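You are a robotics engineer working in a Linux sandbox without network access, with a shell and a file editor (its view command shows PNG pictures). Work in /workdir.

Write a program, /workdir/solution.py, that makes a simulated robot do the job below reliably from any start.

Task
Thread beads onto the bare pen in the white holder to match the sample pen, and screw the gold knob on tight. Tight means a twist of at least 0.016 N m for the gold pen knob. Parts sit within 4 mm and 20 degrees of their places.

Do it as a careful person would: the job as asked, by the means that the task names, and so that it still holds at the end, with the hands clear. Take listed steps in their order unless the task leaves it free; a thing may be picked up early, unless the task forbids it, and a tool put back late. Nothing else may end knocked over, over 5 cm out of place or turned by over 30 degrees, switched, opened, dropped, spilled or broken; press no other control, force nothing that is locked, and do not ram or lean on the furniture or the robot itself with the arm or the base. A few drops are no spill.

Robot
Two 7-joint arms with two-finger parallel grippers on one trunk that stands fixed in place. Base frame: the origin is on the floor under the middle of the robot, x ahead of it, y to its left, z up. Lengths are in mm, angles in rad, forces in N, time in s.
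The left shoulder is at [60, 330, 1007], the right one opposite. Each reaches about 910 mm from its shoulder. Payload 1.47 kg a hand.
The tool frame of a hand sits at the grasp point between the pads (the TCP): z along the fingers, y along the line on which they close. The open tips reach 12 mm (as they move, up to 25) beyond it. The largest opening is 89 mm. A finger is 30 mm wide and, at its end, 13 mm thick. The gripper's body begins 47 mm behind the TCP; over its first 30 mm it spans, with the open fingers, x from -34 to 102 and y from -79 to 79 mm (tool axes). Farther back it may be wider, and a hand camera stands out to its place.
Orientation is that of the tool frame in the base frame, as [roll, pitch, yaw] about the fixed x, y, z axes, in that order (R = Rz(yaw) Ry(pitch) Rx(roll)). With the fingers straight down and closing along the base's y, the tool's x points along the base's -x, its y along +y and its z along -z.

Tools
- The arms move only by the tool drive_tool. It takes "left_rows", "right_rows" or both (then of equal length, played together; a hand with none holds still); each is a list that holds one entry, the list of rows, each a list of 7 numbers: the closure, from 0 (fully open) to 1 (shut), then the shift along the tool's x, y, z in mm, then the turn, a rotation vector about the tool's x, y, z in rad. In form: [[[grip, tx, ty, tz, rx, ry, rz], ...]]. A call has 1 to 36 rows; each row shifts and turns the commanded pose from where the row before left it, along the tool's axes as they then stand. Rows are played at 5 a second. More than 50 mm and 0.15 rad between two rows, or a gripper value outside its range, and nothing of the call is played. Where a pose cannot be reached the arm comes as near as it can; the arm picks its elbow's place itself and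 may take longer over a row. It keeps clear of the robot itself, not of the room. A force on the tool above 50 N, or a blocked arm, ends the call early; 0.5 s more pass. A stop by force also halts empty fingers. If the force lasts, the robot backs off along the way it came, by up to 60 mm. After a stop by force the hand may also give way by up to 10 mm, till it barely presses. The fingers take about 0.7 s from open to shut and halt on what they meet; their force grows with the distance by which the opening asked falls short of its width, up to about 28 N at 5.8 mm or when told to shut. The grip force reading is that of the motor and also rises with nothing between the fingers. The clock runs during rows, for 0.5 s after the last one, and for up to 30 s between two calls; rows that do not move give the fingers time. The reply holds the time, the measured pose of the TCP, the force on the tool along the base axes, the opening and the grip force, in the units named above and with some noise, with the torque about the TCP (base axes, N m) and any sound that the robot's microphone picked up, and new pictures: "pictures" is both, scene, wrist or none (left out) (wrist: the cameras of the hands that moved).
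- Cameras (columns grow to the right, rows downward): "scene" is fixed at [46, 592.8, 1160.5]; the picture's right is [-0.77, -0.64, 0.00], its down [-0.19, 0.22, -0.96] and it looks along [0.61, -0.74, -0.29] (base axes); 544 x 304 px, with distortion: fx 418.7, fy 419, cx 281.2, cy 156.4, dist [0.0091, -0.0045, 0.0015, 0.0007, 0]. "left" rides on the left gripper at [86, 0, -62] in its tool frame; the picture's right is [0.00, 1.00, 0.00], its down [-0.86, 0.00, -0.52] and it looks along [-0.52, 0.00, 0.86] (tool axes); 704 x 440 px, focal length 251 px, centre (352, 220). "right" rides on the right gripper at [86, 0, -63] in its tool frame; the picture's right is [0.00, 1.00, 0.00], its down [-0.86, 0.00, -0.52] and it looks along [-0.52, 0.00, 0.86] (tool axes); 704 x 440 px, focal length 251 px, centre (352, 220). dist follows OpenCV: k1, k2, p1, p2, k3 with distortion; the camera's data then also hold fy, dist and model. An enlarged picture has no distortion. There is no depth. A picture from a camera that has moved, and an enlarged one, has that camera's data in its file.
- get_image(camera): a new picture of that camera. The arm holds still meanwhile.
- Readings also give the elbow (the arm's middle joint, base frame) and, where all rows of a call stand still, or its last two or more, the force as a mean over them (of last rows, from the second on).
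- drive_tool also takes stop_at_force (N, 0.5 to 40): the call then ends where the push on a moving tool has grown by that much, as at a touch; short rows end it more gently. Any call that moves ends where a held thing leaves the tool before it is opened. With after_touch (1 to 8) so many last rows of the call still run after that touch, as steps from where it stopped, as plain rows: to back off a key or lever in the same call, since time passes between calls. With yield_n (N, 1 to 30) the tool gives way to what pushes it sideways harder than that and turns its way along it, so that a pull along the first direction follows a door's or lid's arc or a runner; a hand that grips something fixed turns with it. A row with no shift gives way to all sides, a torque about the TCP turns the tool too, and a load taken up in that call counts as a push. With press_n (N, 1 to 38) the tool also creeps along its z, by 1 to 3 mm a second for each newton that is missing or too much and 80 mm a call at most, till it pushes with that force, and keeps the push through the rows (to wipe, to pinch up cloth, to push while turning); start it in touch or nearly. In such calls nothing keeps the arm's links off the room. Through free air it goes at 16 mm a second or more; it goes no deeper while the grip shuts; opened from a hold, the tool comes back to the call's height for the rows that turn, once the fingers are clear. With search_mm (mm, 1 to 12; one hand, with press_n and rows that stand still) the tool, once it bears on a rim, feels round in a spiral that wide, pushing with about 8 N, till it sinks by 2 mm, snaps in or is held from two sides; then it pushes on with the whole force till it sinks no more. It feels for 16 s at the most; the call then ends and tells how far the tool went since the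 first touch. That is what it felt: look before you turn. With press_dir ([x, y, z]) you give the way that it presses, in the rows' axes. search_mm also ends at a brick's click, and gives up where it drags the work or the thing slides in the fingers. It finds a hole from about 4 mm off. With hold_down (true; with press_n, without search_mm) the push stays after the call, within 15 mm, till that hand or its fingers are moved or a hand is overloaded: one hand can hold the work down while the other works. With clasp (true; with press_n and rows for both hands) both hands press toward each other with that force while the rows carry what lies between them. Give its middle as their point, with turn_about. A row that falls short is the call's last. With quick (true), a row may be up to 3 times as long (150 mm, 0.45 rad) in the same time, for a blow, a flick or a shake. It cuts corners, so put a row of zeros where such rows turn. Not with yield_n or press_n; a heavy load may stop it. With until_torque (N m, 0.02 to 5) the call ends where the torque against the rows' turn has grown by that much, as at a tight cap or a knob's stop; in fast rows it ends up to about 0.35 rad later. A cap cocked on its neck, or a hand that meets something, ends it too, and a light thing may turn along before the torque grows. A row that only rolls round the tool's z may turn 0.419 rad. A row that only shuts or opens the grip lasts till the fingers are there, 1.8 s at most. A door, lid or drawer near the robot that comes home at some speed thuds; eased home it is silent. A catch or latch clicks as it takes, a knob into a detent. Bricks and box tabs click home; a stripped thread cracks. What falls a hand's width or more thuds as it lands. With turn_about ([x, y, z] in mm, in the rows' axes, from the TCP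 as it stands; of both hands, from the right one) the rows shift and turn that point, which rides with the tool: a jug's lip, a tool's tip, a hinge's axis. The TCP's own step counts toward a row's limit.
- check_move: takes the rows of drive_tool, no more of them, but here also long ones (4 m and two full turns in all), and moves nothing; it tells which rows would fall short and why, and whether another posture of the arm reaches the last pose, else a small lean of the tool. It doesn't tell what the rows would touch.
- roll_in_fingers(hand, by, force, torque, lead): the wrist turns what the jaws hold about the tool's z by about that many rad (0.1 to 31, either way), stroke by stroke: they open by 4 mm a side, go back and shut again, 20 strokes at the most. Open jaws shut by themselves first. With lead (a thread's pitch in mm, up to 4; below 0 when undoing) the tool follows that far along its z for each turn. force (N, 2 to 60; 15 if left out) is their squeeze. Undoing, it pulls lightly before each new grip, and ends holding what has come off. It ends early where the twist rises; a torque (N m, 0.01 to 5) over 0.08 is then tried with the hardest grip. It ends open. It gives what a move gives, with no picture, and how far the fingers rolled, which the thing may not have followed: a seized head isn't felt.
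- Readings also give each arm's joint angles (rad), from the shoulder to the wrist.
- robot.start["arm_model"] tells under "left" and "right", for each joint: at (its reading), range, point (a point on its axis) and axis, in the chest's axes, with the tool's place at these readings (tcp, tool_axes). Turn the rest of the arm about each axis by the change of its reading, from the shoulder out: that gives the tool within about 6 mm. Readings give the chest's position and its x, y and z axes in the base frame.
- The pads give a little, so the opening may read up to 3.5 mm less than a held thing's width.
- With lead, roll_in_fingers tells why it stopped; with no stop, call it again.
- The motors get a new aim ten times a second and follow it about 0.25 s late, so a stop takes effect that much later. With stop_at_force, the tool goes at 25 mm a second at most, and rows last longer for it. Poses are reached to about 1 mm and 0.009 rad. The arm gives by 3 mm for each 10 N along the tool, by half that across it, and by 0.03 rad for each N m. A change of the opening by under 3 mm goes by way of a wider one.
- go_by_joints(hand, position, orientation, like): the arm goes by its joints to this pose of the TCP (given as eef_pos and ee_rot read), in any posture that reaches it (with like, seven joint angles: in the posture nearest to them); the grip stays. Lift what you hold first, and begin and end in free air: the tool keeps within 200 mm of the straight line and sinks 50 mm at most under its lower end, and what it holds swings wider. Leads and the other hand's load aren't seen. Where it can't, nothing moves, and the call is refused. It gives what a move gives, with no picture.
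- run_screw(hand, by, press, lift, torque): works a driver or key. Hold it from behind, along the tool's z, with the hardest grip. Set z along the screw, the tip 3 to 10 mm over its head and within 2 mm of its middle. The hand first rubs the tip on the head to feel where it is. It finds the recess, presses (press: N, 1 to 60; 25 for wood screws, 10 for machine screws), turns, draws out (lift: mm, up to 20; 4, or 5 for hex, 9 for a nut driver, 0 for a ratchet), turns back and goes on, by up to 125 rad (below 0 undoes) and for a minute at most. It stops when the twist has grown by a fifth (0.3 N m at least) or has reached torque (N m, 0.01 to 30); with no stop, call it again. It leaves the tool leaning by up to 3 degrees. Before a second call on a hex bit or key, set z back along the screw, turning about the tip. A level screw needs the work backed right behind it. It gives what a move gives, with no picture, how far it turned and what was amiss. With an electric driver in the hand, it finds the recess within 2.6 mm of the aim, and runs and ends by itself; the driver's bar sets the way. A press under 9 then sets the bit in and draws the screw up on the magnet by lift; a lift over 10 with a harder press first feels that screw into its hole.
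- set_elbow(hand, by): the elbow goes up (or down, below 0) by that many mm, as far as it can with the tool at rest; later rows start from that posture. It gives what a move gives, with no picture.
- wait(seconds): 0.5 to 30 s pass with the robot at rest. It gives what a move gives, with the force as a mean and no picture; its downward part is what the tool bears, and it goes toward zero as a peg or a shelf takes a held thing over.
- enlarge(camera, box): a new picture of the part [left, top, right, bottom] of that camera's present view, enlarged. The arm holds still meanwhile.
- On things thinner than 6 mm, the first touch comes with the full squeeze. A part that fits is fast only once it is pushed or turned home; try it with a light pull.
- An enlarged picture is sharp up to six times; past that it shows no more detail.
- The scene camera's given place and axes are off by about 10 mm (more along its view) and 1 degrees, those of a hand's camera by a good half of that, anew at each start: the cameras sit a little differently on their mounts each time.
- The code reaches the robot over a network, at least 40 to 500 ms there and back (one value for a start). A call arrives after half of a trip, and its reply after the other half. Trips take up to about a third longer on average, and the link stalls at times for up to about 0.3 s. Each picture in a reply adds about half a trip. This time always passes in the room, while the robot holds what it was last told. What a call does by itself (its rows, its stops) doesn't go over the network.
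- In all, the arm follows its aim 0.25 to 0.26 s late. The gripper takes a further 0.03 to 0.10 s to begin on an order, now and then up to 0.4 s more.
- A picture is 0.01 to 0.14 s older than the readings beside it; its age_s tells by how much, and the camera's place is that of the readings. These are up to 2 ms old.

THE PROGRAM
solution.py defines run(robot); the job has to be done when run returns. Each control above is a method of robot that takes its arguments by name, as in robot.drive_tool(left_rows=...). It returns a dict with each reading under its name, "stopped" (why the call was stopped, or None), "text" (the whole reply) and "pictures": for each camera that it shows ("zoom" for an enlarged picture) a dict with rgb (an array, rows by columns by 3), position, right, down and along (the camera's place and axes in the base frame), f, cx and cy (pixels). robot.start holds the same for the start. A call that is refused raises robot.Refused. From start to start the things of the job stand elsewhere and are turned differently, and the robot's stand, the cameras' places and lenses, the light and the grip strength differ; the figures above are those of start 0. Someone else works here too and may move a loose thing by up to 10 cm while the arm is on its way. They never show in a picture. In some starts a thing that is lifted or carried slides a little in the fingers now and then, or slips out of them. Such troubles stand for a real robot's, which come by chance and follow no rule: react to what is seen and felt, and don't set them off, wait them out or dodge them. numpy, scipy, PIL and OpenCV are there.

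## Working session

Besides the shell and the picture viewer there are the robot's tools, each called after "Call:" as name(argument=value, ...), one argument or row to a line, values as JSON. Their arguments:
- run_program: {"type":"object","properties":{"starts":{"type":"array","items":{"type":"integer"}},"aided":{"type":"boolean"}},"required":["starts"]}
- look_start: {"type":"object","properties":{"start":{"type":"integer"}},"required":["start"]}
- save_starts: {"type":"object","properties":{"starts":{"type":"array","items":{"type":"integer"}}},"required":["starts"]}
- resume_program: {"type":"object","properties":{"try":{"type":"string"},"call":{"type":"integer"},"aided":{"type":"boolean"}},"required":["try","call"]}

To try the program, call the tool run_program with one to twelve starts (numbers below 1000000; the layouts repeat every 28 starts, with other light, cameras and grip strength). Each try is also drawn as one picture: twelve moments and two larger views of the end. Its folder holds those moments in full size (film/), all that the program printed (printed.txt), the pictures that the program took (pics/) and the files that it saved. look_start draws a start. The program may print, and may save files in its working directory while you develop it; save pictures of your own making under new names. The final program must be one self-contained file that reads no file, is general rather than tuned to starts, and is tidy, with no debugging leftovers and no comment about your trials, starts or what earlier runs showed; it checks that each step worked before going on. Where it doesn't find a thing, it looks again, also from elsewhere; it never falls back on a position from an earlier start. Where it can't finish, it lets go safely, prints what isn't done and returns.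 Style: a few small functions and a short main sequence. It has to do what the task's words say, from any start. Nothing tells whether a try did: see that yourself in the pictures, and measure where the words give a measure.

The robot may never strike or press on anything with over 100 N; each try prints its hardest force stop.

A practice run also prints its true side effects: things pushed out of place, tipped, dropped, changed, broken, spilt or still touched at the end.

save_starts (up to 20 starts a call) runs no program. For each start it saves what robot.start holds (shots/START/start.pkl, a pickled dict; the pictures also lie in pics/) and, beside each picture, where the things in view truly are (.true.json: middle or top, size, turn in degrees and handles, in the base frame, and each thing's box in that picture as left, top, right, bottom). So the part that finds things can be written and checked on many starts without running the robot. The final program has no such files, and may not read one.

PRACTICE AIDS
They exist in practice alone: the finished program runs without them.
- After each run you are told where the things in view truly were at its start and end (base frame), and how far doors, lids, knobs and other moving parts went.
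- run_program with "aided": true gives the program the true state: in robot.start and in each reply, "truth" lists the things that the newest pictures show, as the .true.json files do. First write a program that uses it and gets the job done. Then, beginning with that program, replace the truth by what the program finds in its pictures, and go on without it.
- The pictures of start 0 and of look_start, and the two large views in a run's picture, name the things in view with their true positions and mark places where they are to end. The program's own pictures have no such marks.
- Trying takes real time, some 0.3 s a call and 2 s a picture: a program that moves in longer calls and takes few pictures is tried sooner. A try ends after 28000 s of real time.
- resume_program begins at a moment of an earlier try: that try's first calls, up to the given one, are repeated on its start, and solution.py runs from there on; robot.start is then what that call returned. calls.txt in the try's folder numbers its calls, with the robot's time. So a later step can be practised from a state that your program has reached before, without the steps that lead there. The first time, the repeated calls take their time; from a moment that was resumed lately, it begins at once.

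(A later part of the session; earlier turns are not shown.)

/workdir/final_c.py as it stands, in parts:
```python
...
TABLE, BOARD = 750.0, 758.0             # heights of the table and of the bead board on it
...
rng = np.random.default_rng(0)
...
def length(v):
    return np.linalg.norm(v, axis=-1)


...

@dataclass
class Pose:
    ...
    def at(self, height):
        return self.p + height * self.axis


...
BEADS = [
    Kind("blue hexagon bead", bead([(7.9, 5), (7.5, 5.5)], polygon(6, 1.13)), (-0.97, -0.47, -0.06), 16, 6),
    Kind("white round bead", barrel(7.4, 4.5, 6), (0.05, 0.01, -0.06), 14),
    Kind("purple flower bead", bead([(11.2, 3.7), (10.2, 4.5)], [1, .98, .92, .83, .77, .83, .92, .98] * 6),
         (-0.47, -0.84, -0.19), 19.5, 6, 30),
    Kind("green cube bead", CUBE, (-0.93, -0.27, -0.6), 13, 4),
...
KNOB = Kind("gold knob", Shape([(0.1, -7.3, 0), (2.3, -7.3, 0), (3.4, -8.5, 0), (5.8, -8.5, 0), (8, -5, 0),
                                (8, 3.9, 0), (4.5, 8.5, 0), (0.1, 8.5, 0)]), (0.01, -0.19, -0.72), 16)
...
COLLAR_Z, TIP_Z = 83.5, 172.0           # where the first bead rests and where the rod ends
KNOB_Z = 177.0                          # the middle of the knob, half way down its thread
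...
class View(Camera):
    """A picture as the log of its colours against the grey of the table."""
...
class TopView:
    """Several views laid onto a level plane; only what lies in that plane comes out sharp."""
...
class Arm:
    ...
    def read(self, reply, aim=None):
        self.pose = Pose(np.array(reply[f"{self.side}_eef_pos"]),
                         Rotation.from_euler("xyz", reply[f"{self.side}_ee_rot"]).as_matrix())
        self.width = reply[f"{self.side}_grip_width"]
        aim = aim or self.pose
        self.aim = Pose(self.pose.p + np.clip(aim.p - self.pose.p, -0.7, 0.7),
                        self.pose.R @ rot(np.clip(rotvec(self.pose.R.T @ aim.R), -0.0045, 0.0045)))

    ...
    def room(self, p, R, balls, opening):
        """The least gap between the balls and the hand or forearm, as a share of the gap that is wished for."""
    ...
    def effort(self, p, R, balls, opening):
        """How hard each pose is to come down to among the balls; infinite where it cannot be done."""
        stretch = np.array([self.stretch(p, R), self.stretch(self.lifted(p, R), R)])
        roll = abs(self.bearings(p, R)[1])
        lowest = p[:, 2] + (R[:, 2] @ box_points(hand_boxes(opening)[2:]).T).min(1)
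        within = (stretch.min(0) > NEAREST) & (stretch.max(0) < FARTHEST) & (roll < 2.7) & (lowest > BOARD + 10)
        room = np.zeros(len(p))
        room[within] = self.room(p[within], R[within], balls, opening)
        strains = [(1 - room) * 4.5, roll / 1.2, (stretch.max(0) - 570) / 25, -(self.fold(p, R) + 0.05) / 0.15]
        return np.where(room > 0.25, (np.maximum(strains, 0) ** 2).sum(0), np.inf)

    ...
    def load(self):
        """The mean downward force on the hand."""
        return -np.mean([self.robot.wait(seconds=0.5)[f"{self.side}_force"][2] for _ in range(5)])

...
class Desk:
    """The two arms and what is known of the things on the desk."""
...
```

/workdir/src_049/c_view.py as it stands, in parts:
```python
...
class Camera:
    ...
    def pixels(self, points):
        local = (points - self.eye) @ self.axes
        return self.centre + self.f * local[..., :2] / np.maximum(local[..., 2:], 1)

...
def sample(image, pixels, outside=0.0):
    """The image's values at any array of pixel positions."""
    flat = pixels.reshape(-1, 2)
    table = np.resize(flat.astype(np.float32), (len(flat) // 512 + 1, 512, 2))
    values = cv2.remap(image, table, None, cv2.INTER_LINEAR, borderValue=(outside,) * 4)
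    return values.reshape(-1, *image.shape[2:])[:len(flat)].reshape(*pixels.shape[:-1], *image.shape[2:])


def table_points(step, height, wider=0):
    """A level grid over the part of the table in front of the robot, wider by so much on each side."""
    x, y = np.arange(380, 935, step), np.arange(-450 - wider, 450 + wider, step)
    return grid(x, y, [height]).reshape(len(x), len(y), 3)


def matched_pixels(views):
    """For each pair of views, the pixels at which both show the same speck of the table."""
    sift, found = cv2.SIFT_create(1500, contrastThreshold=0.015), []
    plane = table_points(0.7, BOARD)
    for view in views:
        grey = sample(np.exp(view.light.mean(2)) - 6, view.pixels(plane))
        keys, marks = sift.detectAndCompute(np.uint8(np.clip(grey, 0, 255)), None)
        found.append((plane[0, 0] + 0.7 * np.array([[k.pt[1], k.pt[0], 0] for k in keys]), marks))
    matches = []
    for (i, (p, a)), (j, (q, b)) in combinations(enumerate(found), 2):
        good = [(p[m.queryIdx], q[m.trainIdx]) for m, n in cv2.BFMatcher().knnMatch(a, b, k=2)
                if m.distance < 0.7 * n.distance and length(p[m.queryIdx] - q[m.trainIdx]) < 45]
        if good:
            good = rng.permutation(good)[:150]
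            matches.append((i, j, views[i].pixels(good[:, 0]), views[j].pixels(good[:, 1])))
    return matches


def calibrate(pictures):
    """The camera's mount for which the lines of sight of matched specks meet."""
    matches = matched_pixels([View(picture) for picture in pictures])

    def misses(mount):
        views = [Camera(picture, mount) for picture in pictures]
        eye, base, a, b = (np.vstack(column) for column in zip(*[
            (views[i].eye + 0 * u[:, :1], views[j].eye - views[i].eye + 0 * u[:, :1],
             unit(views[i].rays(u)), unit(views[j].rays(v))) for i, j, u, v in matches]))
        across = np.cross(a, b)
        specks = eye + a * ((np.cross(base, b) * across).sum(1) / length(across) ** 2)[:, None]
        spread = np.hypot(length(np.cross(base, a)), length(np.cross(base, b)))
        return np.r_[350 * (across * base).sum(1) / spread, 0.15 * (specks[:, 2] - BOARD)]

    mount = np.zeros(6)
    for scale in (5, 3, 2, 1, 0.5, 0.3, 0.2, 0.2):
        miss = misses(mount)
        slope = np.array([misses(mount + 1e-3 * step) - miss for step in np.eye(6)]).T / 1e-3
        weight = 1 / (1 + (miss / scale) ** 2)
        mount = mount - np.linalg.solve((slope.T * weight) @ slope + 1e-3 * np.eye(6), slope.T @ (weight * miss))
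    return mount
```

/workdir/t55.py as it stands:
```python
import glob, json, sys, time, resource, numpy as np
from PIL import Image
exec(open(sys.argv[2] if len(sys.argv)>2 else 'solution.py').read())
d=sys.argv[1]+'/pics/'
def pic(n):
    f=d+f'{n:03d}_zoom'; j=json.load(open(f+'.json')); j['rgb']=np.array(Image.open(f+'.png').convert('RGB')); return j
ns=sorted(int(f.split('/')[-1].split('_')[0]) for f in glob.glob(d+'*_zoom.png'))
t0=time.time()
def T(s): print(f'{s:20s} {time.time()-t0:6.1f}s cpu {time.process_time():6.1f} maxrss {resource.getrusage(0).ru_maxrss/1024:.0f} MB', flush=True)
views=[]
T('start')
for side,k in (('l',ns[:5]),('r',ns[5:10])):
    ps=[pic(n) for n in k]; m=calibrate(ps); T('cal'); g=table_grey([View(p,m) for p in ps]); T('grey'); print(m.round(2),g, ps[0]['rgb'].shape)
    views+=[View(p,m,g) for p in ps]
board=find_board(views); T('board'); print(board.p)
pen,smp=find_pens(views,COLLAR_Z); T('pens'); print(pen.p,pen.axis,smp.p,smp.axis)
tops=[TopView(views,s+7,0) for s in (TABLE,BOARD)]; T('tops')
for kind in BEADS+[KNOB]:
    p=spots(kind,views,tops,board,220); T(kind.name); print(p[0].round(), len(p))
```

```bash
cd /workdir; cat dev/debug.py; python3 - <<'EOF'
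import re
s=open('src/c_view.py').read()
old=s[s.index('def matched_pixels'):s.index('def calibrate')]
new='''def specks(view):
    """The most striking specks of the table in a view: their places and their marks. Strips keep the memory small."""
    sift, found = cv2.SIFT_create(1500, contrastThreshold=0.015), []
    grey = np.exp(view.light.mean(2)) - 6
    for strip in np.array_split(table_points(0.7, BOARD), 5, axis=1):
        keys, marks = sift.detectAndCompute(np.uint8(np.clip(sample(grey, view.pixels(strip)), 0, 255)), None)
        found += [(key.response, strip[0, 0] + 0.7 * np.r_[key.pt[::-1], 0], marks[i]) for i, key in enumerate(keys)]
    _, places, marks = zip(*sorted(found, key=lambda speck: -speck[0])[:1500])
    return np.array(places), np.array(marks)


def matched_pixels(views):
    """For each pair of views, the pixels at which both show the same speck of the table."""
    matches = []
    for (i, (p, a)), (j, (q, b)) in combinations(enumerate(map(specks, views)), 2):
        good = [(p[m.queryIdx], q[m.trainIdx]) for m, n in cv2.BFMatcher().knnMatch(a, b, k=2)
                if m.distance < 0.7 * n.distance and length(p[m.queryIdx] - q[m.trainIdx]) < 45]
        if good:
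            good = rng.permutation(good)[:150]
            matches.append((i, j, views[i].pixels(good[:, 0]), views[j].pixels(good[:, 1])))
    return matches


'''
open('src/c_view.py','w').write(s.replace(old,new))
EOF
cat src/*.py | grep -v "note(" > cand.py; python3 t55.py runs/051_start262 cand.py
```

```text
# ======== development hooks
import pickle, time, traceback
np.set_printoptions(precision=2, suppress=True, linewidth=200)
_LOG, _F, _S = [], open('debug.txt', 'w'), dict(t=0, truth={}, n=0)
def _fmt(x): return f'{x:.2f}' if isinstance(x, float) else str(x)
def note(*a): print(f"[{_S['n']} {_S['t']:.0f}s]", *map(_fmt, a), file=_F, flush=True)
class _Robot:
    def __init__(s, r): s.r, s.start, s.Refused = r, r.start, r.Refused
    def __getattr__(s, name):
        def call(**k):
            try: r = getattr(s.r, name)(**k)
            except s.Refused as e: note('REFUSED', name, str(e)[:200], k if name == 'go_by_joints' else ''); raise
            _S['n'] += 1; _S['t'] = r.get('time_s', _S['t'])
            for t in r.get('truth') or []:
                if 'size' in t: _S['truth'][t['name']] = t
            extra = [l for l in r['text'].split('\n') if any(w in l for w in ('sound', 'heard', 'short', 'microphone'))]
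            if name == 'drive_tool':
                side = 'left' if 'left_rows' in k else 'right'; _S['last'] = r
                if r['stopped']: note('   stopped', str(r['stopped'])[:70], np.array(r[side + '_force']), np.array(r[side + '_moment']))
            if extra: note('   text', extra)
            for side in ('left', 'right'):
                q = r.get(side + '_joint angles')
                if q:
                    odd = abs(q[4]) > 1.5 or q[5] < -0.3 or abs(q[2]) > 1.0
                    if odd and name in ('drive_tool', 'go_by_joints') and q != _S.get('q' + side) and (k.get('hand') == side or side + '_rows' in k) and not k.get('quick') and length(np.array(q) - _S.get('q' + side, 0)) > 0.25: note('   posture', side, np.array(q), 'z', r[side + '_eef_pos'][2]); _S['q' + side] = q
            return r
        return call
def _keep(v): return dict(png=v.png, eye=v.eye, axes=v.axes, f=v.f, centre=v.centre, grey=v.grey, n=v.n)
_vi = View.__init__
def _init(s, picture, mount=np.zeros(6), grey=np.zeros(3)):
    _vi(s, picture, mount, grey); s.grey = grey; s.n = _S['n']; s.rgb = picture['rgb']
View.__init__ = _init
View.png = property(lambda s: cv2.imencode('.png', s.rgb)[1])
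def _plain(x):
    if isinstance(x, View): return _keep(x)
    if isinstance(x, Pose): return ('pose', x.p, x.R)
    if isinstance(x, Kind): return x.name
    if isinstance(x, (list, tuple)): return [_plain(y) for y in x]
    return x
def _show(x):
    if isinstance(x, Pose): return f'{x.p} ax{x.axis}'
    if isinstance(x, (list, tuple)): return ' '.join(_show(y) for y in x)
    if isinstance(x, Kind): return x.name[:3]
    return _fmt(x)
def _wrap(name, keep=True):
    f = globals()[name]
    def g(*a):
        r = f(*a); tr = ''
        key = 'bare pen stand' if name in ('rod_tip', 'track') else a[0].name.replace('gold', 'gold pen') if isinstance(a[0], Kind) else None
        if key in _S['truth']: t = _S['truth'][key]; tr = f"TRUE {t['centre']} tilt {t['tilt']}"
        if name == 'track' and r and tr:
            k = _S['truth']['gold pen knob']; yaw = np.degrees(np.arctan2(r.R[1, 0], r.R[0, 0]))
            note('  track knob', r.at(KNOB_Z).round(1), 'err', (r.at(KNOB_Z) - k['centre']).round(1), 'tilt', float(np.degrees(np.arccos(min(1, r.axis[2])))), t['tilt'], 'yaw', t['yaw'], 'err', float((yaw - t['yaw'] + 45) % 90 - 45), 'kyaw', k['yaw'])
        else: note('  ' + name, '->', _show(r), tr)
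        if keep: _LOG.append((name, _plain(a), _plain(r), _S['truth'].get(key)))
        return r
    globals()[name] = g
for _n in ('locate', 'follow', 'rod_tip', 'beads_on', 'track'): _wrap(_n)
for _n in ('at_rest', 'find_pens', 'find_board'): _wrap(_n, False)
_sw = Arm.set_width
def _set_width(s, w):
    _sw(s, w)
    if w < 16.1: note('   width', s.side, w, '->', s.width, _S['last'][s.side + '_gripper_force'], np.array(_S['last'][s.side + '_force']), 'at', s.pose.p)
Arm.set_width = _set_width
_pl = Arm.play
def _play(s, rows, goal, **k):
    ok = _pl(s, rows, goal, **k)
    if not ok and not _S['last']['stopped']: note('   OFF', s.side, s.pose.p - goal.p, float(angle_between(s.pose.R, goal.R)))
    return ok
Arm.play = _play
_ld = Arm.load
def _load(s):
    v = _ld(s); note('   load', float(v)); return v
Arm.load = _load
_sv = Desk.survey
def _survey(s, *a, **k):
    note('SURVEY', k); _sv(s, *a, **k); note('  spots', {k.name[:3]: p[0].round().tolist() for k, p in s.spots.items()}, [a.mount for a in s.arms])
Desk.survey = _survey
_run = run
def run(robot):
    try: _run(_Robot(robot))
    except Exception: note(traceback.format_exc()); print(traceback.format_exc()[-600:])
    note('END'); pickle.dump(_LOG, open('log.pkl', 'wb'))
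start                   0.0s cpu    0.5 maxrss 86 MB
cal                     1.6s cpu    2.3 maxrss 184 MB
grey                    3.1s cpu    3.8 maxrss 246 MB
[ 7.97  2.99  2.01  1.34 -0.34 -0.36] [4.757359  4.7552333 4.7441487] (440, 704, 3)
cal                     4.2s cpu    5.1 maxrss 246 MB
grey                    5.6s cpu    6.6 maxrss 264 MB
[-1.15 -1.09  2.64  1.75  1.43 -3.01] [4.89477  4.901971 4.898627] (440, 704, 3)
board                   7.1s cpu    8.0 maxrss 264 MB
[609.5  37.5 758. ]
pens                   13.9s cpu   20.8 maxrss 264 MB
[709.27698845  21.23175381 757.1222772 ] [ 0.23916579 -0.00388845  0.97097096] [660.54223851 -93.06728612 756.91269862] [ 0.00246511 -0.00869017  0.9999592 ]
tops                   15.0s cpu   21.9 maxrss 275 MB
blue hexagon bead      15.5s cpu   22.9 maxrss 275 MB
[695. 183. 762.] 3
white round bead       16.5s cpu   25.0 maxrss 275 MB
[ 509. -122.  762.] 30
purple flower bead     16.7s cpu   25.3 maxrss 275 MB
[565. 314. 757.] 1
green cube bead        16.8s cpu   25.6 maxrss 275 MB
[660. 261. 756.] 1
red barrel bead        16.9s cpu   25.8 maxrss 275 MB
[555.   2. 763.] 1
yellow star bead       17.1s cpu   25.9 maxrss 275 MB
[489.  27. 753.] 1
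pink round bead        17.2s cpu   26.0 maxrss 275 MB
[611. 258. 757.] 1
black round bead       17.3s cpu   26.1 maxrss 275 MB
[550. 140. 763.] 1
orange cube bead       17.5s cpu   26.6 maxrss 275 MB
[610.  89. 764.] 5
gold knob              17.6s cpu   26.8 maxrss 275 MB
[594. -97. 766.] 1
```

```bash
cd /workdir; cat > t56.py <<'EOF'
import glob, json, sys, numpy as np
from PIL import Image
A={}; B={}
exec(open('final_c.py').read().replace('@dataclass','@dataclass'),A); exec(open('cand.py').read(),B)
worst=[]
for run in sorted(glob.glob('runs/05[01]_start*')+glob.glob('runs/04[678]_start*'))[int(sys.argv[1])::2]:
    d=run+'/pics/'
    def pic(n):
        f=d+f'{n:03d}_zoom'; j=json.load(open(f+'.json')); j['rgb']=np.array(Image.open(f+'.png').convert('RGB')); return j
    ns=sorted(int(f.split('/')[-1].split('_')[0]) for f in glob.glob(d+'*_zoom.png'))
    out=[]
    for k in (ns[:5],ns[5:10]):
        ps=[pic(n) for n in k]; a=A['calibrate'](ps); a2=A['calibrate'](ps); b=B['calibrate'](ps)
        out+= [abs(a-b).max(), abs(a-a2).max()]
    worst.append(out); print(run, np.round(out,2), flush=True)
w=np.array(worst); print('new-old', w[:,::2].mean(), w[:,::2].max(), 'old-old', w[:,1::2].mean(), w[:,1::2].max())
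EOF
(OMP_NUM_THREADS=1 python3 t56.py 0 > o0.txt 2>&1 &) ; OMP_NUM_THREADS=1 python3 t56.py 1 > o1.txt 2>&1; sleep 15; cat o0.txt o1.txt | sort -k1,1 | awk '{print}' | tail -64
```

```text
new-old 0.19237599548191026 0.6662608872294404 old-old 0.008224993544608938 0.05749699182210932
new-old 0.25114753781811633 1.4409034283039306 old-old 0.016808961612283898 0.104127277639674
runs/046_start212 [0.16 0.02 0.49 0.  ]
runs/046_start213 [0.34 0.   0.13 0.  ]
runs/046_start214 [0.27 0.   0.22 0.04]
runs/046_start215 [0.61 0.   0.2  0.  ]
runs/046_start216 [0.45 0.   0.13 0.  ]
runs/046_start217 [0.19 0.   0.06 0.  ]
runs/046_start218 [0.13 0.   0.1  0.  ]
runs/046_start219 [0.05 0.04 0.25 0.01]
runs/046_start220 [0.11 0.   0.07 0.  ]
runs/046_start221 [0.17 0.02 0.09 0.03]
runs/046_start222 [0.25 0.06 0.07 0.03]
runs/046_start223 [0.28 0.03 0.05 0.04]
runs/047_start224 [0.33 0.01 0.1  0.  ]
runs/047_start225 [0.47 0.   0.35 0.  ]
runs/047_start226 [0.23 0.   0.23 0.  ]
runs/047_start227 [0.42 0.02 0.09 0.1 ]
runs/047_start228 [0.13 0.02 0.08 0.  ]
runs/047_start229 [0.09 0.   0.03 0.  ]
runs/047_start230 [0.15 0.04 0.14 0.  ]
runs/047_start231 [0.34 0.   0.14 0.  ]
runs/047_start232 [0.06 0.   0.17 0.  ]
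runs/047_start233 [0.1 0.  0.1 0. ]
runs/047_start234 [0.48 0.   0.11 0.  ]
runs/047_start235 [0.15 0.04 0.06 0.03]
runs/048_start236 [0.57 0.   0.12 0.  ]
runs/048_start237 [1.44 0.   0.58 0.04]
runs/048_start238 [0.15 0.02 0.06 0.  ]
runs/048_start239 [0.44 0.06 0.22 0.03]
runs/048_start240 [0.08 0.03 0.08 0.  ]
runs/048_start241 [1.34 0.   0.21 0.  ]
runs/048_start242 [0.25 0.   0.25 0.05]
runs/048_start243 [0.22 0.   0.14 0.  ]
runs/048_start244 [0.15 0.   0.17 0.  ]
runs/048_start245 [0.14 0.   0.07 0.  ]
runs/048_start246 [0.26 0.   0.08 0.  ]
runs/048_start247 [0.07 0.02 0.41 0.05]
runs/050_start248 [0.06 0.   0.13 0.02]
runs/050_start249 [0.64 0.   0.07 0.02]
runs/050_start250 [0.05 0.02 0.11 0.03]
runs/050_start251 [0.1  0.04 0.19 0.  ]
runs/050_start252 [0.05 0.02 0.08 0.  ]
runs/050_start253 [0.31 0.   0.08 0.  ]
runs/050_start254 [0.67 0.   0.07 0.  ]
runs/050_start255 [0.14 0.05 0.27 0.03]
runs/050_start256 [0.1  0.   0.22 0.  ]
runs/050_start257 [0.11 0.   0.06 0.  ]
runs/050_start258 [0.07 0.03 0.3  0.  ]
runs/050_start259 [0.05 0.03 0.25 0.01]
runs/051_start260 [0.2  0.01 0.17 0.  ]
runs/051_start261 [0.09 0.   0.03 0.  ]
runs/051_start262 [0.09 0.01 0.09 0.  ]
runs/051_start263 [0.16 0.09 0.37 0.04]
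runs/051_start264 [0.65 0.   0.11 0.  ]
runs/051_start265 [0.86 0.   0.37 0.03]
runs/051_start266 [0.11 0.01 0.29 0.  ]
runs/051_start267 [0.3  0.09 0.27 0.02]
runs/051_start269 [0.18 0.   0.19 0.  ]
runs/051_start271 [0.09 0.   0.1  0.  ]
runs/051_start272 [0.65 0.   0.05 0.  ]
runs/051_start273 [0.05 0.   0.05 0.  ]
```

```bash
cd /workdir; python3 - <<'EOF'
s=open('src/c_view.py').read()
old=s[s.index('def specks'):s.index('def matched_pixels')]
new='''def specks(view, strip=256, overlap=64):
    """The places and marks of the table's most striking specks; sought in strips, which takes less memory."""
    sift, plane, found = cv2.SIFT_create(1500, contrastThreshold=0.015), table_points(0.7, BOARD), []
    grey = np.exp(view.light.mean(2)) - 6
    for first in range(0, plane.shape[1], strip):
        part = plane[:, max(first - overlap, 0):first + strip + overlap]
        keys, marks = sift.detectAndCompute(np.uint8(np.clip(sample(grey, view.pixels(part)), 0, 255)), None)
        found += [(key.response, part[0, 0] + 0.7 * np.r_[key.pt[::-1], 0], marks[i])
                  for i, key in enumerate(keys) if 0 <= key.pt[0] - min(first, overlap) < strip]
    _, places, marks = zip(*sorted(found, key=lambda speck: -speck[0])[:1500])
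    return np.array(places), np.array(marks)


'''
open('src/c_view.py','w').write(s.replace(old,new))
EOF
cat src/*.py | grep -v "note(" > cand.py; python3 t55.py runs/051_start262 cand.py | grep -E "cal|grey|gold|^\[ ?-?[0-9]\."
(OMP_NUM_THREADS=1 python3 t56.py 0 > o0.txt 2>&1 &) ; OMP_NUM_THREADS=1 python3 t56.py 1 > o1.txt 2>&1; sleep 15; tail -n1 o0.txt o1.txt; grep -hE "237|241|265" o0.txt o1.txt
```

```text
cal                     2.0s cpu    2.9 maxrss 206 MB
grey                    3.5s cpu    4.3 maxrss 249 MB
[ 8.03  2.94  1.93  1.29 -0.37 -0.36] [4.758718  4.7567434 4.745786 ] (440, 704, 3)
cal                     5.3s cpu    6.5 maxrss 249 MB
grey                    6.9s cpu    8.0 maxrss 267 MB
[-1.07 -1.13  2.71  1.72  1.38 -2.99] [4.8947854 4.901978  4.8986406] (440, 704, 3)
gold knob              17.9s cpu   26.3 maxrss 277 MB
==> o0.txt <==
new-old 0.03137792044947192 0.14982751167500918 old-old 0.008224993544608938 0.05749699182210932

==> o1.txt <==
new-old 0.041891602308310336 0.21886105498569286 old-old 0.016808961612283898 0.104127277639674
runs/048_start237 [0.14 0.   0.05 0.04]
runs/048_start241 [0.06 0.   0.01 0.  ]
runs/051_start265 [0.22 0.   0.04 0.03]
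```

```bash
cd /workdir; cat > t57.py <<'EOF'
import glob, json, sys, time, tracemalloc, numpy as np
from PIL import Image
exec(open('cand.py').read())
d='runs/051_start260/pics/'
def pic(n,cam='zoom'):
    f=d+f'{n:03d}_{cam}'; j=json.load(open(f+'.json')); j['rgb']=np.array(Image.open(f+'.png').convert('RGB')); return j
ns=sorted(int(f.split('/')[-1].split('_')[0]) for f in glob.glob(d+'*_zoom.png'))
tracemalloc.start()
def M(name,f,*a):
    tracemalloc.reset_peak(); b=tracemalloc.get_traced_memory()[0]; t=time.time(); r=f(*a); print(f'{name:16s} base {b/1e6:5.0f} extra {(tracemalloc.get_traced_memory()[1]-b)/1e6:5.0f} MB {time.time()-t:.1f}s',flush=True); return r
views=[]
for k in (ns[:5],ns[5:10]):
    ps=[pic(n) for n in k]; m=M('calibrate',calibrate,ps); g=M('grey',table_grey,[View(p,m) for p in ps]); views+=[View(p,m,g) for p in ps]
board=M('board',find_board,views)
pen,smp=M('pens',find_pens,views,COLLAR_Z)
M('topwide',lambda: [TopView(views,s+7,280) for s in (TABLE,BOARD)])
tops=M('tops',lambda: [TopView(views,s+7,0) for s in (TABLE,BOARD)])
sp={kind:M('spots',spots,kind,views,tops,board,220) for kind in BEADS+[KNOB]}
class Rb:
    start={f'{s}_{k}':v for s in('left','right') for k,v in (('eef_pos',[375,111,1083]),('ee_rot',[3.14,0,3.14]),('grip_width',88))}
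desk=Desk(Rb); desk.board,desk.pen,desk.sample,desk.spots=board,pen,smp,sp
v=View(pic(ns[12]),m,g)
for kind in (BEADS[1],BEADS[2],BEADS[4],KNOB):
    part=Pose(sp[kind][0])
    M('locate',locate,kind,v,part.p,1)
    M('at_rest',at_rest,kind,[(v,part),(views[0],part)],board)
    M('follow',follow,kind,v,part)
    M('plan_grasp',plan_grasp,desk,kind,part,[])
    M('plan_drag',plan_drag,desk,kind,part)
M('rod_tip',rod_tip,[v,views[0]],pen)
M('track',track,pen,[v,views[0]])
M('strokes',plan_strokes,desk,Pose(pen.at(KNOB_Z)))
EOF
python3 t57.py
```

```text
calibrate        base     5 extra    69 MB 2.4s
grey             base    24 extra   119 MB 1.4s
calibrate        base    24 extra    69 MB 2.3s
grey             base    43 extra   119 MB 1.5s
board            base    43 extra   119 MB 1.7s
pens             base    43 extra    84 MB 6.2s
topwide          base    92 extra   133 MB 1.8s
tops             base    92 extra    82 MB 0.9s
spots            base   112 extra    54 MB 0.5s
spots            base   137 extra    20 MB 1.1s
spots            base   137 extra    16 MB 0.1s
spots            base   137 extra    16 MB 0.1s
spots            base   137 extra    16 MB 0.1s
spots            base   137 extra    16 MB 0.1s
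spots            base   137 extra    16 MB 0.1s
spots            base   137 extra    16 MB 0.1s
spots            base   137 extra    16 MB 0.3s
spots            base   137 extra    16 MB 0.1s
locate           base   140 extra    48 MB 0.6s
at_rest          base   148 extra    25 MB 0.2s
follow           base   148 extra    61 MB 0.6s
plan_grasp       base   153 extra   115 MB 0.7s
plan_drag        base   153 extra   160 MB 0.7s
locate           base   153 extra    41 MB 0.8s
at_rest          base   153 extra    29 MB 0.4s
follow           base   153 extra    65 MB 0.6s
plan_grasp       base   153 extra    28 MB 0.4s
plan_drag        base   153 extra   321 MB 2.9s
locate           base   153 extra    34 MB 0.5s
at_rest          base   153 extra    25 MB 0.2s
follow           base   153 extra    54 MB 0.4s
plan_grasp       base   153 extra   115 MB 0.9s
plan_drag        base   153 extra   160 MB 0.5s
locate           base   153 extra    24 MB 0.4s
at_rest          base   153 extra     1 MB 0.1s
follow           base   153 extra    33 MB 0.4s
plan_grasp       base   153 extra   115 MB 0.7s
plan_drag        base   153 extra   160 MB 0.7s
rod_tip          base   153 extra    71 MB 0.5s
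track            base   165 extra    75 MB 0.6s
strokes          base   165 extra    10 MB 0.6s
```

```bash
cd /workdir; python3 - <<'EOF'
s=open('src/f_arm.py').read()
old="        room[within] = self.room(p[within], R[within], balls, opening)\n"
new="""        for some in np.array_split(np.flatnonzero(within), within.sum() // 400 + 1):
            room[some] = self.room(p[some], R[some], balls, opening)
"""
assert s.count(old)==1
open('src/f_arm.py','w').write(s.replace(old,new))
EOF
cat src/*.py | grep -v "note(" > cand.py; python3 t57.py | grep plan_; sh fin.sh; diff final_c.py solution.py; awk 'length>120' solution.py; cp -r src src_052; cp solution.py final_d.py; cat t54.py
```

```text
plan_grasp       base   153 extra   115 MB 0.7s
plan_drag        base   153 extra   160 MB 0.7s
plan_grasp       base   153 extra    28 MB 0.3s
plan_drag        base   153 extra   160 MB 2.0s
plan_grasp       base   153 extra   115 MB 0.9s
plan_drag        base   153 extra   160 MB 0.7s
plan_grasp       base   153 extra   115 MB 0.7s
plan_drag        base   153 extra   160 MB 0.5s
263a264,276
> def specks(view, strip=256, overlap=64):
>     """The places and marks of the table's most striking specks; sought in strips, which takes less memory."""
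>     sift, plane, found = cv2.SIFT_create(1500, contrastThreshold=0.015), table_points(0.7, BOARD), []
>     grey = np.exp(view.light.mean(2)) - 6
>     for first in range(0, plane.shape[1], strip):
>         part = plane[:, max(first - overlap, 0):first + strip + overlap]
>         keys, marks = sift.detectAndCompute(np.uint8(np.clip(sample(grey, view.pixels(part)), 0, 255)), None)
>         found += [(key.response, part[0, 0] + 0.7 * np.r_[key.pt[::-1], 0], marks[i])
>                   for i, key in enumerate(keys) if 0 <= key.pt[0] - min(first, overlap) < strip]
>     _, places, marks = zip(*sorted(found, key=lambda speck: -speck[0])[:1500])
>     return np.array(places), np.array(marks)
> 
> 
266,271d278
<     sift, found = cv2.SIFT_create(1500, contrastThreshold=0.015), []
<     plane = table_points(0.7, BOARD)
<     for view in views:
<         grey = sample(np.exp(view.light.mean(2)) - 6, view.pixels(plane))
<         keys, marks = sift.detectAndCompute(np.uint8(np.clip(grey, 0, 255)), None)
<         found.append((plane[0, 0] + 0.7 * np.array([[k.pt[1], k.pt[0], 0] for k in keys]), marks))
273c280
<     for (i, (p, a)), (j, (q, b)) in combinations(enumerate(found), 2):
---
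>     for (i, (p, a)), (j, (q, b)) in combinations(enumerate(map(specks, views)), 2):
646c653,654
<         room[within] = self.room(p[within], R[within], balls, opening)
---
>         for some in np.array_split(np.flatnonzero(within), within.sum() // 400 + 1):
>             room[some] = self.room(p[some], R[some], balls, opening)
import glob,re,sys
for r in sorted(glob.glob('runs/05[01]_*')):
    calls=[l.split() for l in open(r+'/calls.txt') if l[0].isdigit()]
    s=''.join({'drive_tool':'d','go_by_joints':'g','wait':'w','enlarge':'e'}.get(c[-1],'?') for c in calls)
    sv=[(calls[m.start()][0],calls[m.start()][1]) for m in re.finditer(r'(gwe){3,}',s)]
    print(r[5:], len(calls), 'extra surveys', sv[2::2])
```

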